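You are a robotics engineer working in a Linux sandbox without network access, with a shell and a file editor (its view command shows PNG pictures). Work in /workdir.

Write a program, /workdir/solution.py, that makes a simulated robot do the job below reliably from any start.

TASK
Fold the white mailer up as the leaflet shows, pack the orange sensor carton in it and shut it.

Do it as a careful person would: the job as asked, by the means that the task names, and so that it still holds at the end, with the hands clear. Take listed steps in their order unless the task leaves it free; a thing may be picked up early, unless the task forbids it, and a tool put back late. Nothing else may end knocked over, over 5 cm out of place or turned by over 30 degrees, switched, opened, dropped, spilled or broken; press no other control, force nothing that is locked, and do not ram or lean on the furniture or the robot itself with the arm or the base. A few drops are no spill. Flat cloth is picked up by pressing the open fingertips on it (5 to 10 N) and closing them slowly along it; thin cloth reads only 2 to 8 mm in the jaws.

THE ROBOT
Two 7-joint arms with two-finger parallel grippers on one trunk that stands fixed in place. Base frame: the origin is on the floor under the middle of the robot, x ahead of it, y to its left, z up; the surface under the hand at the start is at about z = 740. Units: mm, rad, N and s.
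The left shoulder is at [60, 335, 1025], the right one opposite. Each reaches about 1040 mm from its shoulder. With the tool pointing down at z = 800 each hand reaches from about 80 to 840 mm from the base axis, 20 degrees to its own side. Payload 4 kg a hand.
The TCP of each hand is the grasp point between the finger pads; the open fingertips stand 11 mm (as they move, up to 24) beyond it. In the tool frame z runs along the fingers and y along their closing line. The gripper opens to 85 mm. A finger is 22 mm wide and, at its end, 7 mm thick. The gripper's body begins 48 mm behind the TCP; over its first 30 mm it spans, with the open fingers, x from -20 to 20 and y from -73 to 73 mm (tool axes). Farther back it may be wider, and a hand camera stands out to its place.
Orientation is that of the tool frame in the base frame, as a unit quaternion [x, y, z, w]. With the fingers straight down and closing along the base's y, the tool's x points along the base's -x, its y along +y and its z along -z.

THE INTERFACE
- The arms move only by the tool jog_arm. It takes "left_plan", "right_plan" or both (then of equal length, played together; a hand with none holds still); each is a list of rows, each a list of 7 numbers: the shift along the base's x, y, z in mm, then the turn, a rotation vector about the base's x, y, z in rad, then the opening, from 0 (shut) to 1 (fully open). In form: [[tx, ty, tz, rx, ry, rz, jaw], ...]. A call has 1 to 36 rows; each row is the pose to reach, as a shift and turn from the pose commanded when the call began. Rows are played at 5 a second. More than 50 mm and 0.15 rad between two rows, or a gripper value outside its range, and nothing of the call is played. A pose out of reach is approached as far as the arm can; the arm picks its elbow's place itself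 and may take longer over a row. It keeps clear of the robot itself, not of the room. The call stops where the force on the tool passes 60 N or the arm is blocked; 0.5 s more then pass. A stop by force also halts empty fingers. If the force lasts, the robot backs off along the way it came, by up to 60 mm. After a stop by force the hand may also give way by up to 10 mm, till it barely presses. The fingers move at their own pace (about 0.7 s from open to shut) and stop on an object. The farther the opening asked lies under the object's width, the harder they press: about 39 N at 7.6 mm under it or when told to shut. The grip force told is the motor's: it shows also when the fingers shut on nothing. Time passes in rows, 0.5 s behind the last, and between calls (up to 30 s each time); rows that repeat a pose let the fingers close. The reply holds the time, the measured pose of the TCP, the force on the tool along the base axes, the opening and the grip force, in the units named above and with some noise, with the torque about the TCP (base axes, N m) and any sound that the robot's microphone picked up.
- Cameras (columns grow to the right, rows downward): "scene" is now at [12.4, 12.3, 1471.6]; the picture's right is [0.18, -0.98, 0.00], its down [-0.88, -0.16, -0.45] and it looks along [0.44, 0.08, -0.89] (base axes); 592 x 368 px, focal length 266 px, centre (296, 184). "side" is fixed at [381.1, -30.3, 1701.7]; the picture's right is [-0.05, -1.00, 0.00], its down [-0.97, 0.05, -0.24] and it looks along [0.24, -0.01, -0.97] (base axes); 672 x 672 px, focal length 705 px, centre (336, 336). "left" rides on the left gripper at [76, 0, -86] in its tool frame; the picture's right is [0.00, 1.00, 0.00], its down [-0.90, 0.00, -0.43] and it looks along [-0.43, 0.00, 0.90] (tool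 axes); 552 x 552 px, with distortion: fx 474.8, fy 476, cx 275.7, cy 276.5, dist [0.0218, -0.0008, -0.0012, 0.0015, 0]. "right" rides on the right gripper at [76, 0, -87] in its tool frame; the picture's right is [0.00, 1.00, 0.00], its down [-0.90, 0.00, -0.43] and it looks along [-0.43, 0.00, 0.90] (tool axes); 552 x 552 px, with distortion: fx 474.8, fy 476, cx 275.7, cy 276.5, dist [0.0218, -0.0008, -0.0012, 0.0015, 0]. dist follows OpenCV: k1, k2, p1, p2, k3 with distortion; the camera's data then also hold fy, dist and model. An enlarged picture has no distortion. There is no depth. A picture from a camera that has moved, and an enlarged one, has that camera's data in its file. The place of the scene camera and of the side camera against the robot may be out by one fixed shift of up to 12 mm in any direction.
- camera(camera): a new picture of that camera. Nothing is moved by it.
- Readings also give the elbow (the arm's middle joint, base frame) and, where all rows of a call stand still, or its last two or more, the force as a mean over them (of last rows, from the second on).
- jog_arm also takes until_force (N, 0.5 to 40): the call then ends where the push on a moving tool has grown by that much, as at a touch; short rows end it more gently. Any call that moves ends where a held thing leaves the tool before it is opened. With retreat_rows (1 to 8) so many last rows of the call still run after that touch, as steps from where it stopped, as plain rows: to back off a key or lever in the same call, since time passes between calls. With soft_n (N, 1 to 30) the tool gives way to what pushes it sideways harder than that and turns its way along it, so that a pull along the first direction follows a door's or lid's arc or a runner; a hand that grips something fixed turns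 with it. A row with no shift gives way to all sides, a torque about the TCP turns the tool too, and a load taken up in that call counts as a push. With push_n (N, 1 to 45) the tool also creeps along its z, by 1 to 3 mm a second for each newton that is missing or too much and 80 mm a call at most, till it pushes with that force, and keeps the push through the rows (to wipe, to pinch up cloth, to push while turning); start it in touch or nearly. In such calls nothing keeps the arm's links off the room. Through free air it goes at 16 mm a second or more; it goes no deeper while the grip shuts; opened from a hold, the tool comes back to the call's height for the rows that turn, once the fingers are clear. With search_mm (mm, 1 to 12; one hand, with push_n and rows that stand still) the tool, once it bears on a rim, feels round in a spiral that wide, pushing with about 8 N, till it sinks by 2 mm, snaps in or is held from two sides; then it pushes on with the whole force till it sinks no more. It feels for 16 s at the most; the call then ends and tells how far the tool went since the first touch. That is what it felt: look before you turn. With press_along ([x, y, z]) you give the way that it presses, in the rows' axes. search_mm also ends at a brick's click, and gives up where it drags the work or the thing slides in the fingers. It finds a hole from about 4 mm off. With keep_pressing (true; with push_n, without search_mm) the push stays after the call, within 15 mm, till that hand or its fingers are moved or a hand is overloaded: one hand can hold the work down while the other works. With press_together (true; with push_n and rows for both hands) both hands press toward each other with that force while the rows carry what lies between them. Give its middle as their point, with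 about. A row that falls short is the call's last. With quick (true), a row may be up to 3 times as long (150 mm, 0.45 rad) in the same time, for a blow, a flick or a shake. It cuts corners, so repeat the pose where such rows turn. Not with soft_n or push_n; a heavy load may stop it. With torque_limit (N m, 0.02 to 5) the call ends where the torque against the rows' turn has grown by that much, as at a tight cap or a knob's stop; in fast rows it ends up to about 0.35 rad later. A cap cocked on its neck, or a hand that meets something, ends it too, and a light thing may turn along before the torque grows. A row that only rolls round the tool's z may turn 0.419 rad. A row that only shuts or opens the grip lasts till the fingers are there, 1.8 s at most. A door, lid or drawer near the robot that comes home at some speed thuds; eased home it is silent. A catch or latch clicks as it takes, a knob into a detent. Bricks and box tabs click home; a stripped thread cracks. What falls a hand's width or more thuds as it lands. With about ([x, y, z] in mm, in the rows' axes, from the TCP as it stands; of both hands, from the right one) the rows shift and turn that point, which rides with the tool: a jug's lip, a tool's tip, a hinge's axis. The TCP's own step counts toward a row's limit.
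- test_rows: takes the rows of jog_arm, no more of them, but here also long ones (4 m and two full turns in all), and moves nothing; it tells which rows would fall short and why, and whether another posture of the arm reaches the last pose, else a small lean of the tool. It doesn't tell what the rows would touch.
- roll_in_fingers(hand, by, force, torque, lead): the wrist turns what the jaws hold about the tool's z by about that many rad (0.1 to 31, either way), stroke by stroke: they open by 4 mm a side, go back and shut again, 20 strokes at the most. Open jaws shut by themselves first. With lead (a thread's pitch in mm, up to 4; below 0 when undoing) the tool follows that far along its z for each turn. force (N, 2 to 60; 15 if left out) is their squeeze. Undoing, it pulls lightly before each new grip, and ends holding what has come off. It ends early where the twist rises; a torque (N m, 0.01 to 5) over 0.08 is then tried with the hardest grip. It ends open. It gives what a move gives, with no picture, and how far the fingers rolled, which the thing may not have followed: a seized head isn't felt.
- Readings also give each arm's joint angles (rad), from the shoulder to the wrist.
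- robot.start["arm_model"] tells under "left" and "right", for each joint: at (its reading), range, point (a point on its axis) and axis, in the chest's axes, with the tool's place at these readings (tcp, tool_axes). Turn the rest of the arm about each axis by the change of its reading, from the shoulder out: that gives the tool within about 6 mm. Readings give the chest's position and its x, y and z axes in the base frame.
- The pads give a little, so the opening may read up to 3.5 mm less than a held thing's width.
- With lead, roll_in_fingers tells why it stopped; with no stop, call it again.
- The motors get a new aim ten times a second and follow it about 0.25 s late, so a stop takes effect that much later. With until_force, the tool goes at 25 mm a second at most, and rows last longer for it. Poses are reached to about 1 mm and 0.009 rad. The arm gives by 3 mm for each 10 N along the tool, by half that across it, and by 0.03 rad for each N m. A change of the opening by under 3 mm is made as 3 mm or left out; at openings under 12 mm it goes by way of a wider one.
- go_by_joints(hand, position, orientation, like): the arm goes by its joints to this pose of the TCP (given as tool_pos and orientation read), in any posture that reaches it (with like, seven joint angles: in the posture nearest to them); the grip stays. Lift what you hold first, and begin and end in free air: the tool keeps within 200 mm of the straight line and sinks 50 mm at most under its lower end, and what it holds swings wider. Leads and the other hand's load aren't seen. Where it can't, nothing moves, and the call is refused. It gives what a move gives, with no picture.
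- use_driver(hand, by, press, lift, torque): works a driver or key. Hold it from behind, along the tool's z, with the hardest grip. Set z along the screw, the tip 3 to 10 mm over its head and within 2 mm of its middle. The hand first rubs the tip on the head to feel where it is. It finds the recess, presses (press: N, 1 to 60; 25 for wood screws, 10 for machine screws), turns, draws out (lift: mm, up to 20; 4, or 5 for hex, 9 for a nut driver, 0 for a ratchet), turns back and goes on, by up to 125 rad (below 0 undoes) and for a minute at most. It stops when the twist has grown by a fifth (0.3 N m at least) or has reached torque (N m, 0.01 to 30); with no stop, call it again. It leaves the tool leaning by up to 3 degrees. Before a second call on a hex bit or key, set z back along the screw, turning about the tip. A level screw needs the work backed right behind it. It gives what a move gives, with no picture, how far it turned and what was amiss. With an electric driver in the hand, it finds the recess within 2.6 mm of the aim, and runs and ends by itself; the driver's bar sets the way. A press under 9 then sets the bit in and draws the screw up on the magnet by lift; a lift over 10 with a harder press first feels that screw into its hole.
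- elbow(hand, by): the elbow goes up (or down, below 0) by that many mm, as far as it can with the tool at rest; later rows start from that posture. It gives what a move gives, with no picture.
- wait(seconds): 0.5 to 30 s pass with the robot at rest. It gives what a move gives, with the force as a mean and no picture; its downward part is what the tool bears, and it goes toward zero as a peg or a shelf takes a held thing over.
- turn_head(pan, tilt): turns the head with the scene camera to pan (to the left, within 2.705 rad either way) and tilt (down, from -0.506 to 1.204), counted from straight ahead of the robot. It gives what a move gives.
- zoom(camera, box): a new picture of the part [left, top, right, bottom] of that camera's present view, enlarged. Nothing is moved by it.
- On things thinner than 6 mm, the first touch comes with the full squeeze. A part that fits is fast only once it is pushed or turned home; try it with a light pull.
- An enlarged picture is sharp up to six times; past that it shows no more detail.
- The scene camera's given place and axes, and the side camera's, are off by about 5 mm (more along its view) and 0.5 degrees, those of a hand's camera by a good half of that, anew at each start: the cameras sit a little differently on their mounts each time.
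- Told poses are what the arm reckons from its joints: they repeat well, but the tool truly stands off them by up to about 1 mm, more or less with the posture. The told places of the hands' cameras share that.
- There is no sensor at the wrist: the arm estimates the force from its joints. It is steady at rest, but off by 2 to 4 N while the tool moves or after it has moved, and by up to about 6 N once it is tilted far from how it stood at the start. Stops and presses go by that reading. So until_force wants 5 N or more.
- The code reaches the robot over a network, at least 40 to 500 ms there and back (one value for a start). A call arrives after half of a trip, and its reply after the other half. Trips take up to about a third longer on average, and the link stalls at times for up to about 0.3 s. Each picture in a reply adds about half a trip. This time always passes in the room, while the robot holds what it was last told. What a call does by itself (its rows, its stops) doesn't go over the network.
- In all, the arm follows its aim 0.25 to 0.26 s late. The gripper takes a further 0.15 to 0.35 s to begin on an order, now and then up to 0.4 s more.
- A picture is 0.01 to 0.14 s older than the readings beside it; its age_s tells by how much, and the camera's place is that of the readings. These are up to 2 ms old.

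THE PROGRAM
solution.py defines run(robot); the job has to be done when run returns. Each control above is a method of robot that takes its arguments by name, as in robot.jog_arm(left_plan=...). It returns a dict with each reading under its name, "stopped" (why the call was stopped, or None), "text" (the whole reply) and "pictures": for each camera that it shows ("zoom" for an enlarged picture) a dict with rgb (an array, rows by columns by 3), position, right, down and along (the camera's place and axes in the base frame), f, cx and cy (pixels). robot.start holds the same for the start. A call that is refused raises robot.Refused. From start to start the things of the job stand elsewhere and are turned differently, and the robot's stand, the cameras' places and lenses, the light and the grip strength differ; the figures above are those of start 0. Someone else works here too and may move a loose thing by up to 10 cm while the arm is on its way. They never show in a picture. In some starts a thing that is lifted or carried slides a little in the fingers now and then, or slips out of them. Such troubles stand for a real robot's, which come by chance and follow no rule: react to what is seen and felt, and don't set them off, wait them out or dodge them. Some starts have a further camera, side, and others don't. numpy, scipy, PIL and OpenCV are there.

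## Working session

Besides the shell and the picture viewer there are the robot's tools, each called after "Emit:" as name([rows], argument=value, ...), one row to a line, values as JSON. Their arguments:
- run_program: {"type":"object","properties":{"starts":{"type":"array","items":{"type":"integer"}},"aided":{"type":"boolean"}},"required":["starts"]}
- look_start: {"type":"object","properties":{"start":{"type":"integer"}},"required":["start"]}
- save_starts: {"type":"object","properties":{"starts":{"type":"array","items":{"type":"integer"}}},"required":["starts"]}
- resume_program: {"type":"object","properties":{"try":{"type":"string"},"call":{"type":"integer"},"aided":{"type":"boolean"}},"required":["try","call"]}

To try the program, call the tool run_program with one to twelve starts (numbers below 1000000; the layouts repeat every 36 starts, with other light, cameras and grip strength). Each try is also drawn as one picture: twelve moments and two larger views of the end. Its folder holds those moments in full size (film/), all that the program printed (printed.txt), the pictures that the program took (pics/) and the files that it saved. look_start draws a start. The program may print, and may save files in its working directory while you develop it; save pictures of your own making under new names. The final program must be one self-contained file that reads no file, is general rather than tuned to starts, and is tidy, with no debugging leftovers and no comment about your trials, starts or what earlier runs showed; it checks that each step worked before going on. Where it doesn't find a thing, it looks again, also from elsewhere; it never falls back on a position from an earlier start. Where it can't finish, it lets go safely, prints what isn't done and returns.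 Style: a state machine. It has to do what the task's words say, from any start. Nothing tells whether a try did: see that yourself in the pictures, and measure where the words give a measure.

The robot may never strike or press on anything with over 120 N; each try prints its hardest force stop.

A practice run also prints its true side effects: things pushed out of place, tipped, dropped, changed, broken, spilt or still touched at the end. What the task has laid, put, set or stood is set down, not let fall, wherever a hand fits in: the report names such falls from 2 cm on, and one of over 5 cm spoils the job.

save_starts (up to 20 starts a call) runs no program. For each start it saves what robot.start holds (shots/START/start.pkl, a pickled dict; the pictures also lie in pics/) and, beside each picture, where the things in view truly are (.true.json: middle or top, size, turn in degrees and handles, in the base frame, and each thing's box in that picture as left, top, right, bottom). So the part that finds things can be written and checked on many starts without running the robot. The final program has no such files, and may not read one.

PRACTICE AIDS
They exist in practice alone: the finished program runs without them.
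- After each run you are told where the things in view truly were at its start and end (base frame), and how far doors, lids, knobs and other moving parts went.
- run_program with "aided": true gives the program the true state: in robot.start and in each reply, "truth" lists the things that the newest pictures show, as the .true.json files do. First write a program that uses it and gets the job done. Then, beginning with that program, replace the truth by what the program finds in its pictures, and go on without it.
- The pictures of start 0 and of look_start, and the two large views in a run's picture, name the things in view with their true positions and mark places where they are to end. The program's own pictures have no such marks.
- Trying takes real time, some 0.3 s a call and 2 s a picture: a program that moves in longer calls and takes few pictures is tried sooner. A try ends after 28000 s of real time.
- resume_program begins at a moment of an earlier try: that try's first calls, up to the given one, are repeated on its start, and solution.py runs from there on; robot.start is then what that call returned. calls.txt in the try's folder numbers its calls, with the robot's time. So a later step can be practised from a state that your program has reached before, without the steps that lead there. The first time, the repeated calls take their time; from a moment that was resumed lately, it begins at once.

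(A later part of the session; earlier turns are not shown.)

```bash
cd /workdir && cat src/h_job.py
```

```text
# ---------------------------------------------------------------- the job

class State(Enum):
    WITHDRAW = "take the hands clear"
    SURVEY = "find the mailer and the carton"
    INSPECT = "see how the mailer stands"
    PARK = "put the carton out of the way"
    LIFT = "lift a flap"
    STEER = "slide the mailer into reach"
    SWING = "raise the back wall"
    CREASE = "crease a wall till it stands"
    FOLD_EARS = "fold the ears in"
    RAISE_SIDE = "raise a side wall"
    LOCK_SIDE = "roll a side wall over into its slot"
    PACK = "pack the carton"
    BEND_FLAPS = "bend the wings and the tuck flap"
    SHUT = "shut the lid"


MOST_TRIES = 5
WALL = {-1: "front", 1: "back"}
LID_CHAIN = ["back", "lid", "tuck"]
WINGS = [("wing", s) for s in SIDES]


def ears(side):
    return [(f"{name} ear", side) for name in WALL.values()]


def side_chain(side):
    return [(name, side) for name in ("outer", "ridge", "inner")]


def locked_side(side):
    """The angles that are fixed once a side wall's tab is in its slot."""
    return dict(zip([*WALL.values(), *ears(side), *side_chain(side)], (89, 90, 89.5, 89.5, 89.5, 92, 87)))


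class Job:
    """Each state is a method. The next state is always the first whose result is not to be seen on the mailer."""

    def __init__(self, robot):
        self.body = Body(robot)
        self.eyes = Eyes(self.body)
        self.mailer = self.carton = self.planner = self.stations = self.first_flap = self.from_busy = None
        self.parking = self.holder = self.carrier = self.unsure = None
        self.hands_out, self.cramped, self.packed, self.lid_home = True, False, False, False
        self.locked, self.tries = [], Counter()

    def pending(self):
        """The states that remain, each with the part that it is about."""
        if self.hands_out:
            yield State.WITHDRAW, ()
        if self.stations is None:
            yield State.SURVEY, ()
            return
        if self.unsure is not None:
            yield State.INSPECT, ()
        mailer = self.mailer
        if self.lid_home and mailer["lid"] > 85:
            return
        parked = self.parking and self.carton.frame.offset(self.parking.frame) < 20
        if self.open_sides() and not parked and self.planner.parked_room(self.carton, self.from_busy) < 5:
            yield State.PARK, ()
        ears_in = [ear for side in SIDES for ear in ears(side) if mailer[ear] > 65]
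        slack_walls = [wall for wall in (1, -1)
                       if not ears_in and mailer[WALL[wall]] < (81 if self.tries[State.CREASE, (wall,)] else 86)]
        station = 0 if slack_walls else 1
        if mailer.frame.offset(self.stations[station]) > (8 if self.cramped else 30):
            if not self.grips():
                yield State.LIFT, (self.first_flap,)
            yield State.STEER, (station,)
        if mailer["front"] < 25:
            yield State.LIFT, ("front",)
        if mailer["back"] < 50:
            if sum(mailer[name] for name in LID_CHAIN) < 30:
                yield State.LIFT, ("tuck",)
            yield State.SWING, ()
        yield from ((State.CREASE, (wall,)) for wall in slack_walls)
        flat_sides = [side for side in self.open_sides() if mailer["outer", side] < 30]
        yield from ((State.FOLD_EARS, (side,)) for side in flat_sides if not set(ears(side)) <= set(ears_in))
        yield from ((State.RAISE_SIDE, (side,)) for side in flat_sides)
        yield from ((State.LOCK_SIDE, (side,)) for side in self.open_sides())
        if not self.packed:
            yield State.PACK, ()
        if not self.tries[State.SHUT, ()] and (min(mailer[wing] for wing in WINGS) < 80 or mailer["tuck"] < 35):
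            yield State.BEND_FLAPS, ()
        yield State.SHUT, ()

    def enter(self, state, part):
        if state not in (State.WITHDRAW, State.INSPECT):
            self.hands_out, self.unsure = True, {}
        getattr(self, state.name.lower())(*part)
        if state in (State.WITHDRAW, State.INSPECT):
            del self.tries[state, part]

    # ------------------------------------------------------------ means

    def open_sides(self):
        """The sides whose tab has not yet been heard to click home and whose wall has not been seen to stand since."""
        return [side for side in (RIGHT, LEFT) if side not in self.locked]

    def fixed_hinges(self):
        return {name: angle for side in self.locked for name, angle in locked_side(side).items()}

    def grips(self):
        """The flaps that stand up far enough to steer the mailer by."""
        names = ["front", "tuck"] if self.mailer["back"] < 5 else ["front"]
        return [name for name in names if self.mailer[name] > 33]

    def room(self, carrying=False):
        """A function that tells how far balls are from the things on the table."""
        if self.planner is None:
            return lambda balls: over_table(balls) - 150
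        table, things = self.planner.table, np.pad(self.mailer.cloud(), ((0, 0), (0, 1)))
        standing = things[things[:, 2] > TABLE_Z + 10]
        if not (carrying or self.packed):
            things = np.r_[things, carton_balls(self.carton)]

        def room(balls):
            rooms = [ball_gap(balls, things), table.room(balls), over_table(balls)]
            if carrying:
                load = vec((*balls[TIP_BALLS, :3].mean(0), CARTON[0] / 2))
                rooms += [ball_gap(load, standing), table.room(load), table.inside[table.cells(load)].min()]
            return min(rooms)

        return room

    def travel(self, side, pose):
        carrying = self.carrier == side
        self.body.travel({side: pose}, self.room(carrying), low=carrying)

    def expect(self, bends):
        """Notes hinges that are about to be bent, so that they are measured afterwards."""
        self.unsure = {name: self.mailer[name] for name in bends} | self.unsure
        self.mailer = self.mailer.bent(bends)

    def look(self, *hinges):
        self.mailer = self.eyes.glance(self.mailer, hinges)

    def poses(self, stance, *keys):
        return [stance.pose(self.mailer.frame, *key) for key in keys]

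    def move(self, stance, *keys, step=30):
        self.body.go(stance.side, self.poses(stance, *keys), step)

    def creep(self, stance, *keys, step=8):
        """Moves through the keys, and lets arm and fingers come to rest at each."""
        for key in keys:
            self.move(stance, key, key, step=step)

    def approach(self, stance, *key):
        self.travel(stance.side, stance.pose(self.mailer.frame, *(key or stance.keys[0])))

    def check_grip(self, side, thickness, what, slack=3.5):
        if not -2 < self.body.width(side) - thickness < slack:
            raise Setback(f"the fingers don't have {what}")

    def choose(self, workers, holders):
        _, worker, holder = self.planner.pair(self.mailer.frame, workers, holders)
        if worker is None:
            raise OutOfReach("the hands can't get at the mailer")
        return worker, holder

    def hold_down(self, holder, force):
        self.approach(holder)
        self.look()
        self.holder = holder.side
        self.move(holder, (12,), (2,), step=25)
        self.body.bear_down(holder.side, force)
        self.look()

    def hold_front_wall(self, holder, depth):
        self.approach(holder)
        self.look()
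        self.holder = holder.side
        self.move(holder, (70, 30), (depth, 30), (depth, 12), (depth,), (depth,), step=20)
        self.check_grip(holder.side, CARD, "the front wall")
        self.body.bear_down(holder.side, 22)
        self.look()

    def gripping(self, side):
        return self.carrier == side or self.body.holds(side)

    def let_go(self, side):
        """Eases off, opens if something is between the fingers, and backs out along them."""
        body = self.body
        body.settle(side)
        way = [raised(body.aim[side], 7)]
        if self.gripping(side):
            way += [way[0]._replace(jaw=min(body.width(side) + 25, FULL_OPENING))] * 3
        way += [raised(way[-1], 10)]
        self.carrier = None if self.carrier == side else self.carrier
        with suppress(OutOfReach):  # as far back as the arm goes
            body.go(side, way + [way[-1]._replace(at=way[-1].at - way[-1].axes[:, 2] * 80)])

    def give_up(self):
        """The hands are clear by now, unless that is what failed."""
        for side in filter(self.gripping, SIDES):
            with suppress(Setback):
                self.let_go(side)

    def pick_carton(self, side, camera):
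        before = self.carton
        for rise in (70, 230):
            self.travel(side, grasp_pose(before, camera, rise, 70))
            if carton := self.eyes.carton(self.mailer, before, side):
                break
        self.carton = carton or before
        if rise > 70 or carton.frame.offset(before.frame) > 30:
            raise Setback("the carton is no longer where it was")
        self.body.go(side, [grasp_pose(self.carton, camera, 25, 70)], 20)
        if not self.body.go(side, [grasp_pose(self.carton, camera, 0, 70)], 5, until_force=10):
            raise Setback("the fingers came down on something")
        self.body.go(side, [grasp_pose(self.carton, camera, 0)] * 2)
        self.check_grip(side, self.carton.size[1], "the carton")
        self.carrier = side
        self.body.go(side, [grasp_pose(self.carton, camera, 15)])
        self.check_grip(side, self.carton.size[1], "the carton")

    def put_carton(self, side, camera, place, floor=0):
        """Sets the carried carton down from just above its place."""
        width = place.size[1]
        self.check_grip(side, width, "the carton any more")
        self.body.go(side, [grasp_pose(place, camera, floor + 7)], 12)
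        self.body.go(side, [grasp_pose(place, camera, floor)], 4)
        self.check_grip(side, width, "the carton any more")
        self.body.go(side, [grasp_pose(place, camera, rise, width + 8) for rise in (floor, floor, floor + 57)], 15)
        self.carton, self.carrier = place, None

    def drag_up(self, name, lifter, dwell):
        """Breaks a flat flap's crease: the fingers push against its edge and take it up by friction."""
        flap, body = FLAPS[name], self.body
        self.approach(lifter)
        self.move(lifter, (flap.length + 5, 0, 8))
        self.move(lifter, (flap.length + 4, 0), step=5)
        idle, depth = body.read(lifter.side, "ft_force"), 7
        self.expect({name: 45 + dwell})
        for angle in (0, 0, 0, 4, 7):
            self.move(lifter, (flap.length - depth, angle), step=5)
            push = (body.read(lifter.side, "ft_force") - idle) @ self.mailer.frame.turn @ flap.out
            depth = min(depth + np.clip((0.94 * flap.push - push) * 0.6, 0, 5), 22)
        arc = [(flap.length - depth * np.interp(angle, (30, 60, 90), (1, 0.8, 0.6)), angle) for angle in range(10, 91, 5)]
        self.move(lifter, *arc, step=6)
        body.wait(dwell)
        self.move(lifter, (flap.length + 15, 90), step=8)

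    def fold_ear(self, wall, side):
        folder, ear = ear_folder(wall, side), (f"{WALL[wall]} ear", side)
        self.approach(folder, 150, 96, 12, 30)
        self.move(folder, (150, 96, 12), (114, 96), (114, 80), step=20)
        self.expect({ear: 90, WALL[wall]: self.mailer[WALL[wall]]})
        self.move(folder, (114, 50), (111, 35), (102, 27, 35, 1), (94, 25, 38, 3), (85, 27, 36, 4), step=8)
        self.move(folder, (78, 29, 30, 4), (70, 31, 24, 4), (62, 33, 21, 4), step=6)
        self.move(folder, (57, 42, 11, 4), *[(57, 48, 4, 4)] * 2, step=6)
        self.move(folder, (57, 40, 13, 4), (60, 33, 20, 4), (72, 27, 27, 4), (90, 26), (150, 26), step=8)

    def pinch_wing(self, side):
        """Sweeps a wing round and pinches it flat against the lid, which the hand then holds."""
        folder = wing_folder(side)
        self.approach(folder)
        self.move(folder, (106, 75), step=20)
        self.expect({("wing", side): 103, "lid": 0})
        self.move(folder, (106, 50), (102, 36), (92, 29), (77, 26), step=8)
        self.move(folder, (66, 27, 27), (54, 33, 21), step=6)
        self.move(folder, (49, 42, 11), (49, 48, 4), (49, 48, 4), step=6)
        self.check_grip(side, 2 * CARD + 1, "the wing and the lid")

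    def free_wing(self, side):
        self.move(wing_folder(side), (49, 40, 15), (52, 33, 23), (64, 27, 30), (82, 26, 34), (150, 26, 34), step=12)

    # ------------------------------------------------------------ states

    def withdraw(self):
        body = self.body
        if self.carrier is not None and body.holds(self.carrier):
            body.settle(self.carrier)
            aim = body.aim[self.carrier]
            body.go(self.carrier, [raised(aim, TABLE_Z + 30 - aim.at[2])], 8, until_force=8)
        for side in sorted(SIDES, key=lambda s: s == self.holder):
            if self.planner and (self.gripping(side) or self.room()(hand_balls(body.pose(side))) < 12):
                self.let_go(side)
        self.holder = None
        body.travel({side: rest_pose(side) for side in SIDES}, self.room())
        self.hands_out = False

    def survey(self):
        body, eyes = self.body, self.eyes
        self.planner = None
        self.mailer, self.carton = eyes.things()
        self.planner = Planner(body.arms, Table(eyes.view(eyes.TABLE), self.mailer, self.carton))
        middle = self.mailer.frame.to_base(PIVOT)
        side, hand_views = LEFT if middle[1] > 0 else RIGHT, []
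        for camera in (-EY, EX, EY):
            self.travel(side, self.planner.viewpoint(side, middle, camera, 60, 205))
            hand_views.append(eyes.hand_view(side))
        self.withdraw()
        self.mailer = eyes.calibrate(self.mailer, side, hand_views)
        self.carton = eyes.carton(self.mailer, self.carton) or self.carton
        self.planner = planner = Planner(body.arms, Table(eyes.view(eyes.TABLE), self.mailer, self.carton))
        first = planner.wall_station()
        second = planner.side_station(first)
        self.first_flap = planner.first_flap(self.mailer, first)
        self.from_busy = planner.busy_area(self.mailer, self.first_flap, first, second)
        self.stations = first, second

    def inspect(self):
        """The head and a hand look in turn until one is sure. Only from the side does a lid show that it is ajar."""
        doubts = self.tries[State.INSPECT, ()] - 1
        side = self.eyes.hand if self.lid_home or doubts % 2 else None
        if side:
            self.hands_out = True
            frame = self.mailer.frame
            toward = side * (frame.turn[:, 0] if self.lid_home else -EY)
            self.travel(side, self.planner.viewpoint(side, frame.origin, toward, 170, 250 + 15 * doubts))
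        least_share = 0.7 - 0.03 * doubts - 0.1 * self.lid_home
        self.mailer = self.eyes.mailer(self.mailer, self.unsure, side, least_share, self.fixed_hinges())
        for latest in self.open_sides()[:1]:
            if self.body.clicks > len(self.locked) and self.mailer["outer", latest] > 75:
                self.locked.append(latest)
        self.mailer = self.mailer.bent(self.fixed_hinges())
        if not self.packed and (carton := self.eyes.carton(self.mailer, self.carton)):
            inside = np.abs(self.mailer.frame.from_base(carton.frame.origin)[:2]) < (40, 30)
            self.carton, self.packed = carton, inside.all() and not self.open_sides()
        self.unsure = None

    def park(self):
        place = self.planner.parking(self.carton, self.from_busy)
        _, side, camera = self.planner.grasp([self.carton, place])
        self.pick_carton(side, camera)
        self.travel(side, grasp_pose(place, camera, 15))
        self.put_carton(side, camera, place)
        self.parking = place

    def lift(self, name):
        worker, holder = self.choose(*lift_stances(name))
        self.hold_down(holder, 35)
        self.drag_up(name, worker, dwell=5)

    def steer(self, station):
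        carton = None if self.packed else self.carton
        steering = self.planner.steering(self.mailer, self.grips(), self.stations[station], carton)
        if steering is None:
            raise Setback("no hand can steer the mailer")
        name, pincher, frames = steering
        length, bend, foot = FLAPS[name].length, self.mailer[name], 19

        def astride(angle, z, spare=0):
            """The fingers at the flap's foot and at its edge, when it stands at this angle."""
            return (length + foot) / 2 * cosd(angle), z, (length - foot) * abs(cosd(angle)) + PINCH + spare

        angles, low = np.arange(bend, 85, 13), foot * sind(bend) + 1.5
        self.approach(pincher, *astride(bend, low + 70, 26))
        self.look()
        self.expect({name: max(bend, 47)})
        self.move(pincher, astride(bend, low, 26), step=20)
        self.creep(pincher, *[astride(angle, low) for angle in angles], (0, low), (0, low))
        self.check_grip(pincher.side, CARD, "the flap", 7)
        high = self.body.pose(pincher.side).at[2] - pincher.pose(frames[0], 0, 0).at[2] + 1
        self.move(pincher, (0, high))
        self.body.go(pincher.side, [pincher.pose(frame, 0, high) for frame in frames[1:]], 20)
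        self.mailer, self.cramped = self.mailer.moved(frames[-1]), False
        self.creep(pincher, *[astride(angle, high) for angle in angles[::-1]], astride(bend, high, 26))
        self.move(pincher, astride(bend, high + 70, 26))

    def swing(self):
        swinger, holder = self.choose(*swing_stances())
        self.hold_down(holder, 30)
        start = max(self.mailer["back"], 0)
        self.approach(swinger, start, 70, 85, 18)
        self.move(swinger, (start, 70, 40, 18), (start, 70, 18, 18), (start, 20, 18, -8), (start, 10, 18, -2),
                  (start,), (start,), step=10)
        self.check_grip(swinger.side, CARD, "the tuck flap")
        self.expect({"back": 79, "lid": 2, "tuck": 2, "front": self.mailer["front"]})
        with suppress(OutOfReach):  # creasing makes up for a short swing, whereas a long one bends the lid
            self.move(swinger, *[(angle,) for angle in np.linspace(5, 143, 29) if angle > start], step=14)
        self.body.wait(6)
        _, y, z = self.mailer.frame.from_base(self.body.pose(swinger.side).at)
        self.move(swinger, *[(angle,) for angle in range(130, 84, -15) if angle < deg(np.arctan2(z - 42, y - 51.5))])
        self.move(swinger, *[(85, 50)] * 3, (85, 50, 70))

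    def crease(self, wall):
        """Card springs back, so a wall is folded far over and held there."""
        def on_wall(angle):
            return 51.5 + 44 * cosd(angle) + 1.5 * sind(angle), 1.5 + 44 * sind(angle) - 1.5 * cosd(angle)

        pusher, holder = self.choose(*push_stances(wall))
        self.hold_down(holder, 30)
        outside = (wall * self.mailer.frame.from_base(self.mailer.cloud())[:, 1]).max() + 36
        high, farthest = pusher.keys[0][1], 159 - wall + 2 * self.tries[State.CREASE, (wall,)]
        start = min(self.mailer[WALL[wall]], 60)
        self.approach(pusher, outside, high)
        self.move(pusher, (outside, min(on_wall(start)[1], 34)))
        self.expect({name: self.mailer[name] for name in ["front"] + LID_CHAIN})
        self.expect({WALL[wall]: 91} | {(f"{WALL[wall]} ear", side): -20 for side in SIDES})
        self.move(pusher, *map(on_wall, np.linspace(start, 135, 8)), step=10)
        self.move(pusher, *map(on_wall, (145, 152, 157, farthest)), step=3)
        self.body.wait(11)
        self.move(pusher, *map(on_wall, (150, 135, 120, 105, 90)), step=15)
        self.move(pusher, (outside, 45), (outside, high))

    def fold_ears(self, side):
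        self.hold_down(floor_holder(-side), 25)
        for wall in WALL:
            if self.mailer[f"{WALL[wall]} ear", side] < 65:
                self.fold_ear(wall, side)

    def raise_side(self, side):
        def on_arc(angle, opening=PINCH, depth=20, out=0):
            return 59.5 * cosd(angle) - 58.5 + out, 1.5 + 59.5 * sind(angle) + depth, opening

        name = ("inner", side)
        self.hold_down(floor_holder(-side), 28)
        if roll(self.mailer, side) < 25:
            self.drag_up(name, lifter(name, side), dwell=0.5)
        fingers, start = pincher(name, side, -side, vec(0, -12, 0)), max(self.mailer["outer", side], 0)
        self.approach(fingers, *on_arc(start, 78, 85, 27))
        self.move(fingers, on_arc(start, 78, 45, 27), on_arc(start, 78, 9, 27), on_arc(start, 50, 12, 11),
                  on_arc(start, 24, 20, -8), on_arc(start, 10, 20, -3), *[on_arc(start, PINCH, 20, -0.5)] * 2, step=10)
        self.check_grip(side, CARD, "the side wall")
        self.expect({("outer", side): 46, ("ridge", side): 0, name: 27})
        self.move(fingers, *[on_arc(angle) for angle in range(10, 91, 10) if angle > start], step=8)
        self.body.wait(3)
        self.move(fingers, on_arc(70), on_arc(50), *[on_arc(50, 44, 20, 8)] * 3, on_arc(50, 44, 75, 8))

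    def lock_side(self, side):
        presser, roller, clicks = ridge_presser(side), wall_roller(side), self.body.clicks
        self.hold_front_wall(wall_holder(-side), 32)
        if roll(self.mailer, side) < 60:
            self.approach(presser)
            self.move(presser, (185, 84), (125, 84), (100, 68), (88, 67))
            self.expect(dict(zip(side_chain(side), (52, 55, 27))))
            self.creep(presser, (85, 63), (81, 58), (78, 53), (78, 48))
            self.body.wait(6)
            self.move(presser, (82, 58), (95, 70), (140, 90), (170, 130), step=12)
        sprung = dict(zip(side_chain(side), (52, 55, 64)))
        self.approach(roller)
        self.move(roller, (160, 74, 62, 25))
        self.expect(sprung)
        self.move(roller, (100, 76, 62, 25), (84, 64, 62, 25), step=8)
        self.creep(roller, (72, 60, 46, 25), (60, 58, 34, 22), (57, 46, 35), (56, 26, 38))
        if self.body.width(side) > 44:
            raise Setback("the inner wall is caught")
        self.creep(roller, (61, 22, 30), (71, 21, 20))
        for _ in range(3):  # pinch the walls together, press the mailer flat, then ease off and stroke the tab down
            self.creep(roller, (77, 22, 14), (80, 24, 10, 0, 0), (86, 21, 10, 0, 0), (86, 21, 14), (86, 12, 14))
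            if self.body.clicks > clicks:
                break
        self.move(roller, (83, 15, 14), (70, 22, 30), (70, 22, 30), (70, 90, 30))
        if self.body.clicks == clicks:
            raise Setback("the tab did not click home")
        self.approach(presser, 82, 95)
        self.move(presser, (82, 64))
        self.move(presser, (82, 48), step=4)
        self.move(presser, (82, 110))
        self.expect(locked_side(side))
        self.unsure = {("outer", side): sprung["outer", side]}

    def pack(self):
        nearer = LEFT if self.mailer.frame.from_base(self.carton.frame.origin)[0] < 0 else RIGHT
        room, side, camera = self.planner.grasp([self.carton], [nearer])
        if room < 0:
            _, side, camera = self.planner.grasp([self.carton])
        self.hold_front_wall(wall_holder(-side, 51, 58), 45)
        frame = self.mailer.frame

        def place(x, y):
            return self.carton._replace(frame=Frame(*frame.to_base((side * x, y, 0))[:2], frame.yaw))

        self.pick_carton(side, camera)
        self.travel(side, grasp_pose(place(170, -45), side, 15))
        self.check_grip(side, self.carton.size[1], "the carton any more")
        self.expect({"lid": -2, "tuck": -11})
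        self.body.go(side, [grasp_pose(place(x, -45), side, 72) for x in (170, 10)])
        self.body.go(side, [grasp_pose(place(10, -1), side, 68)], 12)
        self.put_carton(side, side, place(10, -1), CARD)
        self.body.go(side, [grasp_pose(place(10, -50), side, rise, self.carton.size[1] + 8) for rise in (70, 100)], 15)

    def bend_flaps(self):
        first = min(SIDES, key=lambda side: self.mailer["wing", side] > 40)
        if self.mailer["wing", first] > 40:
            self.hold_front_wall(wall_holder(-first), 32)
            self.pinch_wing(first)
            self.let_go(-first)
            self.pinch_wing(-first)
        else:
            fingers = wing_folder(first)
            self.approach(fingers, 160, 25, 54)
            self.look("lid")
            self.move(fingers, (52, 25, 54), (52, 44, 15), *[(52, 50, PINCH)] * 2, step=15)
            self.check_grip(first, CARD, "the lid")
            self.pinch_wing(-first)
            self.move(fingers, *[(52, 32, 40)] * 3, (150, 32, 40), step=20)
            self.pinch_wing(first)
        self.holder = first
        self.free_wing(-first)
        bender = tuck_bender(-first)
        self.approach(bender)
        self.expect({"tuck": 52})
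        arc = [on_tuck(0, angle, 36)[1:] + (3.5 * cosd(min(angle, 90)), 0) for angle in (0, 15, 30, 45, 60, 75, 90, 108)]
        self.move(bender, (90, 188), arc[0])
        self.move(bender, *arc, step=6)
        self.move(bender, arc[-2], arc[-3], (25, 225), step=15)
        self.free_wing(first)

    def shut(self):
        """The tuck flap is bent well under while the lid comes down, so that it slips in behind the front wall."""
        shutter = lid_shutter(RIGHT)
        self.hold_down(ridge_holder(LEFT), 25)
        start = self.mailer["lid"]
        way = [on_tuck(max(lid, min(start + 3 * i - 5, 58)), tuck, 28)[1:] + (3.5, 0) for i, (lid, tuck) in enumerate(
            [(-5, 20), (3, 55), (6, 70), (12, 85), (25, 98), (40, 112), (50, 122), (58, 126), (65, 124)])]
        self.approach(shutter, way[0][0], 220)
        self.move(shutter, way[0])
        self.expect({"lid": 91, "tuck": 89})
        self.creep(shutter, *way[1:])
        self.creep(shutter, (-41, 66), (-44, 63), (-47, 61), (-54, 59, 70), (-56, 56, 70), (-56, 53, 70), step=4)
        self.body.wait(6)
        self.move(shutter, (-56, 64, 70), (-56, 85, 70), *[(-30, 85, 0)] * 3, (-30, 66, 0), step=8)
        self.move(shutter, (-30, 53, 0), step=3)
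        self.body.wait(6)
        self.lid_home = fingertips(self.body.pose(shutter.side))[:, 2].max() < TABLE_Z + 59
        self.move(shutter, (-30, 66, 0), step=4)
        self.move(shutter, (-30, 220, 0))
        if not self.lid_home:
            raise Setback("the lid did not go all the way down")


def run(robot):
    job = Job(robot)
    while pending := list(job.pending()):
        state, part = pending[0]
        job.tries[state, part] += 1
        if job.tries[state, part] > MOST_TRIES:
            job.give_up()
            print("Not done:", "; ".join(dict.fromkeys(state.value for state, _ in pending)))
            return
        try:
            job.enter(state, part)
        except Setback as setback:
            print(f"Setback while trying to {state.value}: {setback}")
            job.cramped |= isinstance(setback, OutOfReach) and not job.packed
    print("The carton is packed and the mailer is shut.")
```

```bash
cd /workdir && cp final.py solution.py && cp final.py data/final_077.py && df -h /workdir | tail -1 && ls runs | tail -5
```

```text
/dev/vda        252G  8.2G   74G  10% /
072_start199
073_start171
074_start186
075_start165
076_start189
```

Emit:
run_program(starts=[200,201,202,203])

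```text
start 200: the program ran to its end; ended at 916 s after 407 calls; force stops 0; side effects: none; picture: runs/077_start200/film.png
truly, at the start (base frame, mm): white mailer middle [480.0, -85.0, 741.0], turned 169.0 degrees; orange sensor carton middle [577.0, 75.0, 754.0], turned -162.0 degrees; white mailer inside top [480.0, -89.0, 743.0], turned 169.0 degrees; white mailer front wall middle [495.0, -8.0, 741.0], turned to 0.0 degrees (shut 90.0, open 0.0); white mailer lid middle [451.0, -238.0, 741.0], turned to -0.0 degrees (shut 90.0, open 0.0); white mailer left lid wing middle [546.0, -257.0, 741.0], turned to 0.0 degrees (shut 90.0, open 0.0); white mailer back wall middle [465.0, -163.0, 741.0], turned to -0.0 degrees (shut 90.0, open 0.0); white mailer left front ear middle [600.0, -29.0, 741.0], turned to -0.0 degrees (shut 90.0, open 0.0); white mailer left back ear middle [571.0, -181.0, 741.0], turned to 0.0 degrees (shut 90.0, open 0.0); white mailer tuck flap middle [437.0, -311.0, 741.0], turned to -0.0 degrees (shut 90.0, open 0.0); white mailer right front ear middle [390.0, 12.0, 741.0], turned to -0.0 degrees (shut 90.0, open 0.0); white mailer right lid wing middle [355.0, -221.0, 741.0], turned to 0.0 degrees (shut 90.0, open 0.0); white mailer right back ear middle [360.0, -141.0, 741.0], turned to 0.0 degrees (shut 90.0, open 0.0); white mailer left outer wall middle [594.0, -107.0, 741.0], turned to -0.0 degrees (shut 90.0, open 0.0); white mailer left wall top middle [625.0, -113.0, 741.0], turned to -0.0 degrees (shut 90.0, open 0.0); white mailer right outer wall middle [366.0, -63.0, 741.0], turned to -0.0 degrees (shut 90.0, open 0.0)
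truly, at the end (base frame, mm): white mailer middle [400.0, -29.0, 741.0], turned -91.0 degrees; orange sensor carton middle [398.0, -19.0, 757.0], turned 89.0 degrees; white mailer inside top [404.0, -29.0, 743.0], turned -91.0 degrees; blue patch lead middle [462.0, -513.0, 742.0]; blue plug middle [563.0, -490.0, 746.0], turned -90.0 degrees; green patch lead middle [462.0, -599.0, 742.0]; blue plug middle [587.0, -534.0, 746.0], turned -90.0 degrees; green plug middle [563.0, -576.0, 746.0], turned -90.0 degrees; white mailer right wall top middle [399.0, -114.0, 796.0], turned to 93.2 degrees (shut 90.0, open 0.0); white mailer right outer wall middle [399.0, -117.0, 769.0], turned to 89.5 degrees (shut 90.0, open 0.0); white mailer right back ear middle [427.0, -114.0, 767.0], turned to 89.4 degrees (shut 90.0, open 0.0); white mailer right inner wall middle [399.0, -110.0, 769.0], turned to 86.1 degrees (shut 90.0, open 0.0); white mailer right front ear middle [369.0, -113.0, 768.0], turned to 89.4 degrees (shut 90.0, open 0.0); white mailer right lid wing middle [400.0, -101.0, 775.0], turned to 103.0 degrees (shut 90.0, open 0.0); green plug middle [587.0, -620.0, 746.0], turned -90.0 degrees; yellow patch lead middle [462.0, -686.0, 742.0]
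truly, parts that move: white mailer front wall turns from 90 (shut) to 0 (open) degrees: 0 at the start, 0 to 154 on the way, 89.3 at the end; white mailer lid turns from 90 (shut) to 0 (open) degrees: -0 at the start, -8.8 to 91.4 on the way, 91.4 at the end; white mailer left lid wing turns from 90 (shut) to 0 (open) degrees: 0 at the start, 0 to 172 on the way, 103.2 at the end; white mailer back wall turns from 90 (shut) to 0 (open) degrees: -0 at the start, -0 to 149.8 on the way, 91.1 at the end; white mailer left front ear turns from 90 (shut) to 0 (open) degrees: -0 at the start, -49.4 to 172 on the way, 89.5 at the end; white mailer left back ear turns from 90 (shut) to 0 (open) degrees: 0 at the start, -34.1 to 172 on the way, 89.5 at the end; white mailer tuck flap turns from 90 (shut) to 0 (open) degrees: -0 at the start, -36.5 to 116.4 on the way, 88.1 at the end; white mailer right front ear turns from 90 (shut) to 0 (open) degrees: -0 at the start, -49.4 to 172 on the way, 89.4 at the end
The carton is packed and the mailer is shut.

start 201: the program ran to its end; ended at 921 s after 416 calls; force stops 0; side effects: none; picture: runs/077_start201/film.png
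truly, at the start (base frame, mm): white mailer middle [607.0, -163.0, 741.0], turned -79.0 degrees; orange sensor carton middle [477.0, 64.0, 754.0], turned -38.0 degrees; white mailer inside top [611.0, -162.0, 743.0], turned -79.0 degrees; white mailer right front ear middle [551.0, -283.0, 741.0], turned to -0.0 degrees (shut 90.0, open 0.0); white mailer left front ear middle [510.0, -73.0, 741.0], turned to -0.0 degrees (shut 90.0, open 0.0); white mailer front wall middle [529.0, -178.0, 741.0], turned to 0.0 degrees (shut 90.0, open 0.0); white mailer left inner wall middle [573.0, 11.0, 741.0], turned to -0.0 degrees (shut 90.0, open 0.0); white mailer right outer wall middle [629.0, -277.0, 741.0], turned to -0.0 degrees (shut 90.0, open 0.0); white mailer right wall top middle [635.0, -307.0, 741.0], turned to -0.0 degrees (shut 90.0, open 0.0); white mailer left wall top middle [578.0, -19.0, 741.0], turned to -0.0 degrees (shut 90.0, open 0.0); white mailer right inner wall middle [641.0, -337.0, 741.0], turned to -0.0 degrees (shut 90.0, open 0.0); white mailer left outer wall middle [584.0, -49.0, 741.0], turned to -0.0 degrees (shut 90.0, open 0.0); white mailer right back ear middle [703.0, -253.0, 741.0], turned to 0.0 degrees (shut 90.0, open 0.0); white mailer left back ear middle [662.0, -43.0, 741.0], turned to 0.0 degrees (shut 90.0, open 0.0); white mailer back wall middle [684.0, -148.0, 741.0], turned to -0.0 degrees (shut 90.0, open 0.0)
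truly, at the end (base frame, mm): white mailer middle [441.0, -18.0, 741.0], turned -87.0 degrees; orange sensor carton middle [438.0, -6.0, 757.0], turned 93.0 degrees; white mailer inside top [445.0, -18.0, 743.0], turned -87.0 degrees; white mailer right wall top middle [445.0, -104.0, 796.0], turned to 92.2 degrees (shut 90.0, open 0.0); white mailer right outer wall middle [445.0, -107.0, 769.0], turned to 89.5 degrees (shut 90.0, open 0.0); white mailer right front ear middle [416.0, -105.0, 768.0], turned to 89.4 degrees (shut 90.0, open 0.0); white mailer right inner wall middle [445.0, -100.0, 770.0], turned to 87.0 degrees (shut 90.0, open 0.0); white mailer right back ear middle [473.0, -102.0, 767.0], turned to 89.4 degrees (shut 90.0, open 0.0); white mailer right lid wing middle [445.0, -91.0, 775.0], turned to 103.0 degrees (shut 90.0, open 0.0); white mailer left wall top middle [437.0, 67.0, 796.0], turned to 92.0 degrees (shut 90.0, open 0.0); white mailer left outer wall middle [436.0, 70.0, 769.0], turned to 89.5 degrees (shut 90.0, open 0.0); white mailer left front ear middle [407.0, 65.0, 768.0], turned to 89.4 degrees (shut 90.0, open 0.0); white mailer left back ear middle [465.0, 68.0, 767.0], turned to 89.4 degrees (shut 90.0, open 0.0); white mailer left inner wall middle [437.0, 63.0, 770.0], turned to 87.2 degrees (shut 90.0, open 0.0); white mailer left lid wing middle [438.0, 54.0, 775.0], turned to 103.1 degrees (shut 90.0, open 0.0)
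truly, parts that move: white mailer right front ear turns from 90 (shut) to 0 (open) degrees: -0 at the start, -53.2 to 172 on the way, 89.4 at the end; white mailer left front ear turns from 90 (shut) to 0 (open) degrees: -0 at the start, -53.2 to 172 on the way, 89.4 at the end; white mailer front wall turns from 90 (shut) to 0 (open) degrees: 0 at the start, 0 to 155 on the way, 89.2 at the end; white mailer left inner wall turns from 90 (shut) to 0 (open) degrees: -0 at the start, -0 to 110.5 on the way, 87.2 at the end; white mailer right outer wall turns from 90 (shut) to 0 (open) degrees: -0 at the start, -0 to 90.6 on the way, 89.5 at the end; white mailer right wall top turns from 90 (shut) to 0 (open) degrees: -0 at the start, -2.2 to 94.7 on the way, 92.2 at the end; white mailer left wall top turns from 90 (shut) to 0 (open) degrees: -0 at the start, -2.5 to 94.5 on the way, 92 at the end; white mailer right inner wall turns from 90 (shut) to 0 (open) degrees: -0 at the start, -0 to 109.5 on the way, 87 at the end
The carton is packed and the mailer is shut.

start 202: the program ran to its end; ended at 925 s after 410 calls; force stops 0; side effects: none; picture: runs/077_start202/film.png
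truly, at the start (base frame, mm): white mailer middle [395.0, -95.0, 741.0], turned -116.0 degrees; orange sensor carton middle [579.0, 60.0, 754.0], turned -59.0 degrees; white mailer inside top [399.0, -97.0, 743.0], turned -116.0 degrees; white mailer left inner wall middle [472.0, 65.0, 741.0], turned to -0.0 degrees (shut 90.0, open 0.0); white mailer left wall top middle [459.0, 38.0, 741.0], turned to -0.0 degrees (shut 90.0, open 0.0); white mailer left outer wall middle [445.0, 10.0, 741.0], turned to -0.0 degrees (shut 90.0, open 0.0); white mailer left front ear middle [372.0, 35.0, 741.0], turned to -0.0 degrees (shut 90.0, open 0.0); white mailer left back ear middle [512.0, -32.0, 741.0], turned to 0.0 degrees (shut 90.0, open 0.0); white mailer right lid wing middle [495.0, -250.0, 741.0], turned to 0.0 degrees (shut 90.0, open 0.0); white mailer right back ear middle [419.0, -225.0, 741.0], turned to 0.0 degrees (shut 90.0, open 0.0); white mailer left lid wing middle [579.0, -75.0, 741.0], turned to 0.0 degrees (shut 90.0, open 0.0); white mailer lid middle [537.0, -162.0, 741.0], turned to -0.0 degrees (shut 90.0, open 0.0); white mailer right wall top middle [332.0, -227.0, 741.0], turned to -0.0 degrees (shut 90.0, open 0.0); white mailer right outer wall middle [345.0, -200.0, 741.0], turned to -0.0 degrees (shut 90.0, open 0.0); white mailer right inner wall middle [319.0, -255.0, 741.0], turned to -0.0 degrees (shut 90.0, open 0.0); white mailer back wall middle [467.0, -129.0, 741.0], turned to -0.0 degrees (shut 90.0, open 0.0)
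truly, at the end (base frame, mm): white mailer middle [436.0, -24.0, 741.0], turned -91.0 degrees; orange sensor carton middle [435.0, -14.0, 757.0], turned 89.0 degrees; white mailer inside top [440.0, -24.0, 743.0], turned -91.0 degrees; blue plug middle [514.0, -540.0, 746.0], turned -90.0 degrees; blue patch lead middle [412.0, -563.0, 742.0]; blue plug middle [538.0, -583.0, 746.0], turned -90.0 degrees; white mailer right wall top middle [435.0, -109.0, 796.0], turned to 93.6 degrees (shut 90.0, open 0.0); green plug middle [514.0, -626.0, 746.0], turned -90.0 degrees; green patch lead middle [413.0, -649.0, 742.0]; white mailer right outer wall middle [435.0, -112.0, 769.0], turned to 89.5 degrees (shut 90.0, open 0.0); white mailer right front ear middle [406.0, -108.0, 768.0], turned to 89.4 degrees (shut 90.0, open 0.0); white mailer right inner wall middle [435.0, -105.0, 769.0], turned to 85.6 degrees (shut 90.0, open 0.0); white mailer right back ear middle [464.0, -109.0, 767.0], turned to 89.4 degrees (shut 90.0, open 0.0); white mailer right lid wing middle [436.0, -96.0, 775.0], turned to 103.0 degrees (shut 90.0, open 0.0); green plug middle [538.0, -669.0, 746.0], turned -90.0 degrees; white mailer left wall top middle [437.0, 62.0, 796.0], turned to 91.8 degrees (shut 90.0, open 0.0)
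truly, parts that move: white mailer left inner wall turns from 90 (shut) to 0 (open) degrees: -0 at the start, -0.5 to 109.3 on the way, 87.5 at the end; white mailer left wall top turns from 90 (shut) to 0 (open) degrees: -0 at the start, -2.4 to 94.6 on the way, 91.8 at the end; white mailer left outer wall turns from 90 (shut) to 0 (open) degrees: -0 at the start, -0 to 90.6 on the way, 89.5 at the end; white mailer left front ear turns from 90 (shut) to 0 (open) degrees: -0 at the start, -35.8 to 172 on the way, 89.4 at the end; white mailer left back ear turns from 90 (shut) to 0 (open) degrees: 0 at the start, -43.4 to 172 on the way, 89.4 at the end; white mailer right lid wing turns from 90 (shut) to 0 (open) degrees: 0 at the start, 0 to 172 on the way, 103 at the end; white mailer right back ear turns from 90 (shut) to 0 (open) degrees: 0 at the start, -43.4 to 172 on the way, 89.4 at the end; white mailer left lid wing turns from 90 (shut) to 0 (open) degrees: 0 at the start, 0 to 172 on the way, 103.2 at the end
The carton is packed and the mailer is shut.

start 203: the program ran to its end; ended at 945 s after 427 calls; force stops 0; side effects: none; picture: runs/077_start203/film.png
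truly, at the start (base frame, mm): white mailer middle [392.0, -133.0, 741.0], turned -73.0 degrees; orange sensor carton middle [514.0, 99.0, 754.0], turned 1.0 degrees; white mailer inside top [396.0, -131.0, 743.0], turned -73.0 degrees; white mailer right inner wall middle [444.0, -302.0, 741.0], turned to -0.0 degrees (shut 90.0, open 0.0); white mailer right wall top middle [435.0, -273.0, 741.0], turned to -0.0 degrees (shut 90.0, open 0.0); blue plug middle [563.0, -490.0, 746.0], turned -90.0 degrees; white mailer right outer wall middle [426.0, -243.0, 741.0], turned to -0.0 degrees (shut 90.0, open 0.0); white mailer right back ear middle [498.0, -212.0, 741.0], turned to 0.0 degrees (shut 90.0, open 0.0); blue patch lead middle [462.0, -513.0, 742.0]; blue plug middle [587.0, -534.0, 746.0], turned -90.0 degrees; white mailer right front ear middle [349.0, -258.0, 741.0], turned to -0.0 degrees (shut 90.0, open 0.0); white mailer right lid wing middle [571.0, -179.0, 741.0], turned to 0.0 degrees (shut 90.0, open 0.0); green plug middle [563.0, -576.0, 746.0], turned -90.0 degrees; green patch lead middle [462.0, -599.0, 742.0]; white mailer left inner wall middle [340.0, 37.0, 741.0], turned to -0.0 degrees (shut 90.0, open 0.0); white mailer left back ear middle [435.0, -7.0, 741.0], turned to 0.0 degrees (shut 90.0, open 0.0)
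truly, at the end (base frame, mm): white mailer middle [416.0, -22.0, 741.0], turned -90.0 degrees; orange sensor carton middle [415.0, -15.0, 757.0], turned 90.0 degrees; white mailer inside top [420.0, -22.0, 743.0], turned -90.0 degrees; blue patch lead middle [462.0, -513.0, 742.0]; blue plug middle [563.0, -490.0, 746.0], turned -90.0 degrees; green patch lead middle [462.0, -599.0, 742.0]; blue plug middle [587.0, -534.0, 746.0], turned -90.0 degrees; green plug middle [563.0, -576.0, 746.0], turned -90.0 degrees; white mailer right wall top middle [416.0, -107.0, 796.0], turned to 93.0 degrees (shut 90.0, open 0.0); white mailer right outer wall middle [416.0, -111.0, 769.0], turned to 89.5 degrees (shut 90.0, open 0.0); white mailer right back ear middle [445.0, -107.0, 767.0], turned to 89.4 degrees (shut 90.0, open 0.0); white mailer right front ear middle [387.0, -107.0, 768.0], turned to 89.4 degrees (shut 90.0, open 0.0); white mailer right inner wall middle [416.0, -103.0, 769.0], turned to 86.2 degrees (shut 90.0, open 0.0); white mailer right lid wing middle [417.0, -95.0, 775.0], turned to 103.1 degrees (shut 90.0, open 0.0); green plug middle [587.0, -620.0, 746.0], turned -90.0 degrees; yellow patch lead middle [462.0, -686.0, 742.0]
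truly, parts that move: white mailer right inner wall turns from 90 (shut) to 0 (open) degrees: -0 at the start, -0 to 111.2 on the way, 86.2 at the end; white mailer right wall top turns from 90 (shut) to 0 (open) degrees: -0 at the start, -2.3 to 93.7 on the way, 93 at the end; white mailer right outer wall turns from 90 (shut) to 0 (open) degrees: -0 at the start, -1.2 to 91 on the way, 89.5 at the end; white mailer right back ear turns from 90 (shut) to 0 (open) degrees: 0 at the start, -32.8 to 172 on the way, 89.4 at the end; white mailer right front ear turns from 90 (shut) to 0 (open) degrees: -0 at the start, -35.2 to 172 on the way, 89.4 at the end; white mailer right lid wing turns from 90 (shut) to 0 (open) degrees: 0 at the start, 0 to 172 on the way, 103.1 at the end; white mailer left inner wall turns from 90 (shut) to 0 (open) degrees: -0 at the start, -0 to 104.8 on the way, 86.1 at the end; white mailer left back ear turns from 90 (shut) to 0 (open) degrees: 0 at the start, -32.8 to 172 on the way, 89.4 at the end
Setback while trying to pack the carton: the fingers came down on something
The carton is packed and the mailer is shut.
```

View /workdir/runs/077_start203/film.png

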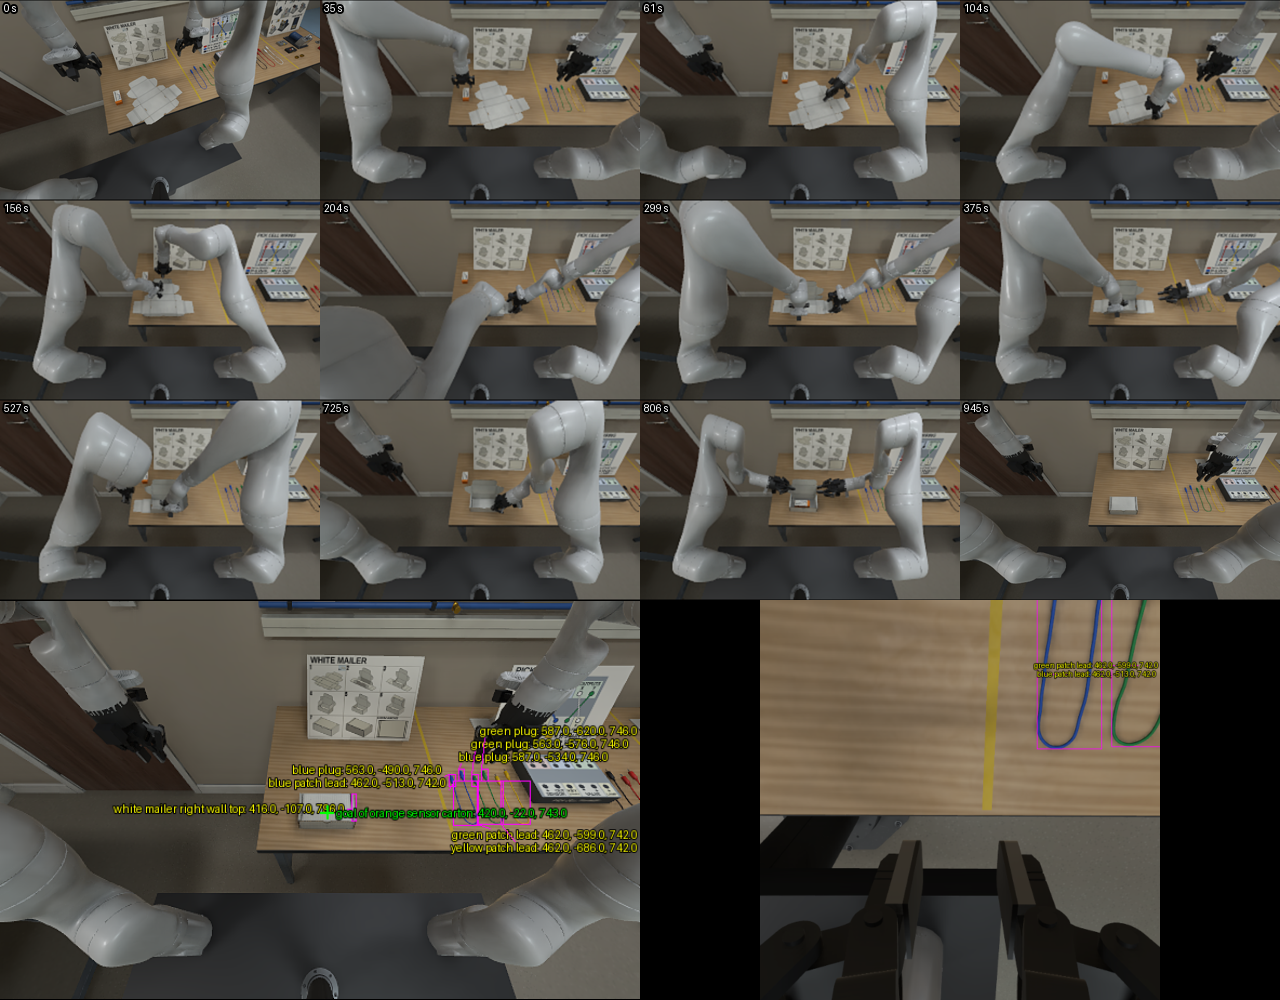

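```bash
cd /workdir && ls runs/077_start203 runs/077_start203/pics | head -80; grep -n -i "until_force\|stopped" runs/077_start203/calls.txt | head -20; head -c 1500 runs/077_start203/calls.txt
```

```text
runs/077_start203:
calls.txt
film
film.png
pics
printed.txt
solution.py

runs/077_start203/pics:
000_left.json
000_left.png
000_right.json
000_right.png
000_scene.json
000_scene.png
000_side.json
000_side.png
005_scene.json
005_scene.png
006_zoom.json
006_zoom.png
007_zoom.json
007_zoom.png
008_zoom.json
008_zoom.png
009_zoom.json
009_zoom.png
010_zoom.json
010_zoom.png
013_right.json
013_right.png
015_right.json
015_right.png
018_right.json
018_right.png
020_zoom.json
020_zoom.png
021_zoom.json
021_zoom.png
022_zoom.json
022_zoom.png
024_zoom.json
024_zoom.png
025_zoom.json
025_zoom.png
028_left.json
028_left.png
041_zoom.json
041_zoom.png
042_zoom.json
042_zoom.png
045_zoom.json
045_zoom.png
048_zoom.json
048_zoom.png
067_zoom.json
067_zoom.png
068_zoom.json
068_zoom.png
071_zoom.json
071_zoom.png
089_zoom.json
089_zoom.png
090_zoom.json
090_zoom.png
093_zoom.json
093_zoom.png
096_zoom.json
096_zoom.png
113_zoom.json
113_zoom.png
114_zoom.json
114_zoom.png
117_zoom.json
117_zoom.png
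120_zoom.json
120_zoom.png
131_zoom.json
131_zoom.png
133_zoom.json
1 5.0 s jog_arm
2 6.1 s jog_arm
3 7.5 s turn_head
4 7.7 s camera
5 7.9 s zoom
6 8.4 s zoom
7 8.7 s zoom
8 8.9 s zoom
9 10.0 s zoom
10 14.0 s jog_arm
11 14.2 s camera
12 18.1 s jog_arm
13 18.3 s camera
14 22.3 s jog_arm
15 22.5 s camera
16 26.5 s jog_arm
17 26.7 s zoom
18 27.1 s zoom
19 28.4 s zoom
20 30.4 s zoom
21 30.7 s zoom
22 35.3 s jog_arm
23 35.5 s camera
24 38.5 s jog_arm
25 40.1 s jog_arm
26 42.3 s jog_arm
27 43.1 s jog_arm
28 45.5 s jog_arm
29 46.4 s jog_arm
30 47.6 s jog_arm
31 49.9 s jog_arm
32 54.1 s jog_arm
33 54.3 s zoom
34 54.6 s zoom
35 60.8 s jog_arm
36 61.0 s zoom
37 62.5 s jog_arm
38 63.8 s jog_arm
39 64.0 s zoom
40 70.3 s jog_arm
41 71.6 s jog_arm
42 73.4 s jog_arm
43 74.7 s jog_arm
44 75.6 s jog_arm
45 76.4 s jog_arm
46 77.3 s jog_arm
47 78.1 s jog_arm
48 82.2 s jog_arm
49 87.9 s wait
50 89.3 s jog_arm
51 91.0 s jog_arm
52 96.5 s jog_arm
53 96.8 s zoom
54 97.8 s zoom
55 103.6 s jog_arm
56 103.7 s zoom
57 105.4 s jog_arm
58 107.2 s jog_arm
59 108.8 s jog_arm
60 110.3 s jog_arm
61 112.1 s jog_arm
62 113.2 s jog_arm
63 114.2 s jog_arm
64 118.8 s jog_arm
65 120.1 s jog_arm
66 121.6 s jog_arm
67 122.7 s jog_arm
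68 124.2 s jog_arm
69 125.5 s jog_arm
70 129.4 s jog_arm
71 129.6 s zoom
72 130.5 s zoom
73 136.8 s jog_arm
74 137.0 s zoom
75 138.6 s jog_arm
76 139.8 s jog_arm
77 140.0 s zoom
78 144.8 s jog_arm
79 146.2 s jog_arm
80 147.3 s jog_arm
81 148.5 s jog_arm
82 149.3 s jog_arm
83 150.2 s jog_arm
84 151.0 s jog_arm
85 151.9 s jog_arm
86 156.0 s jog_arm
87 161
```

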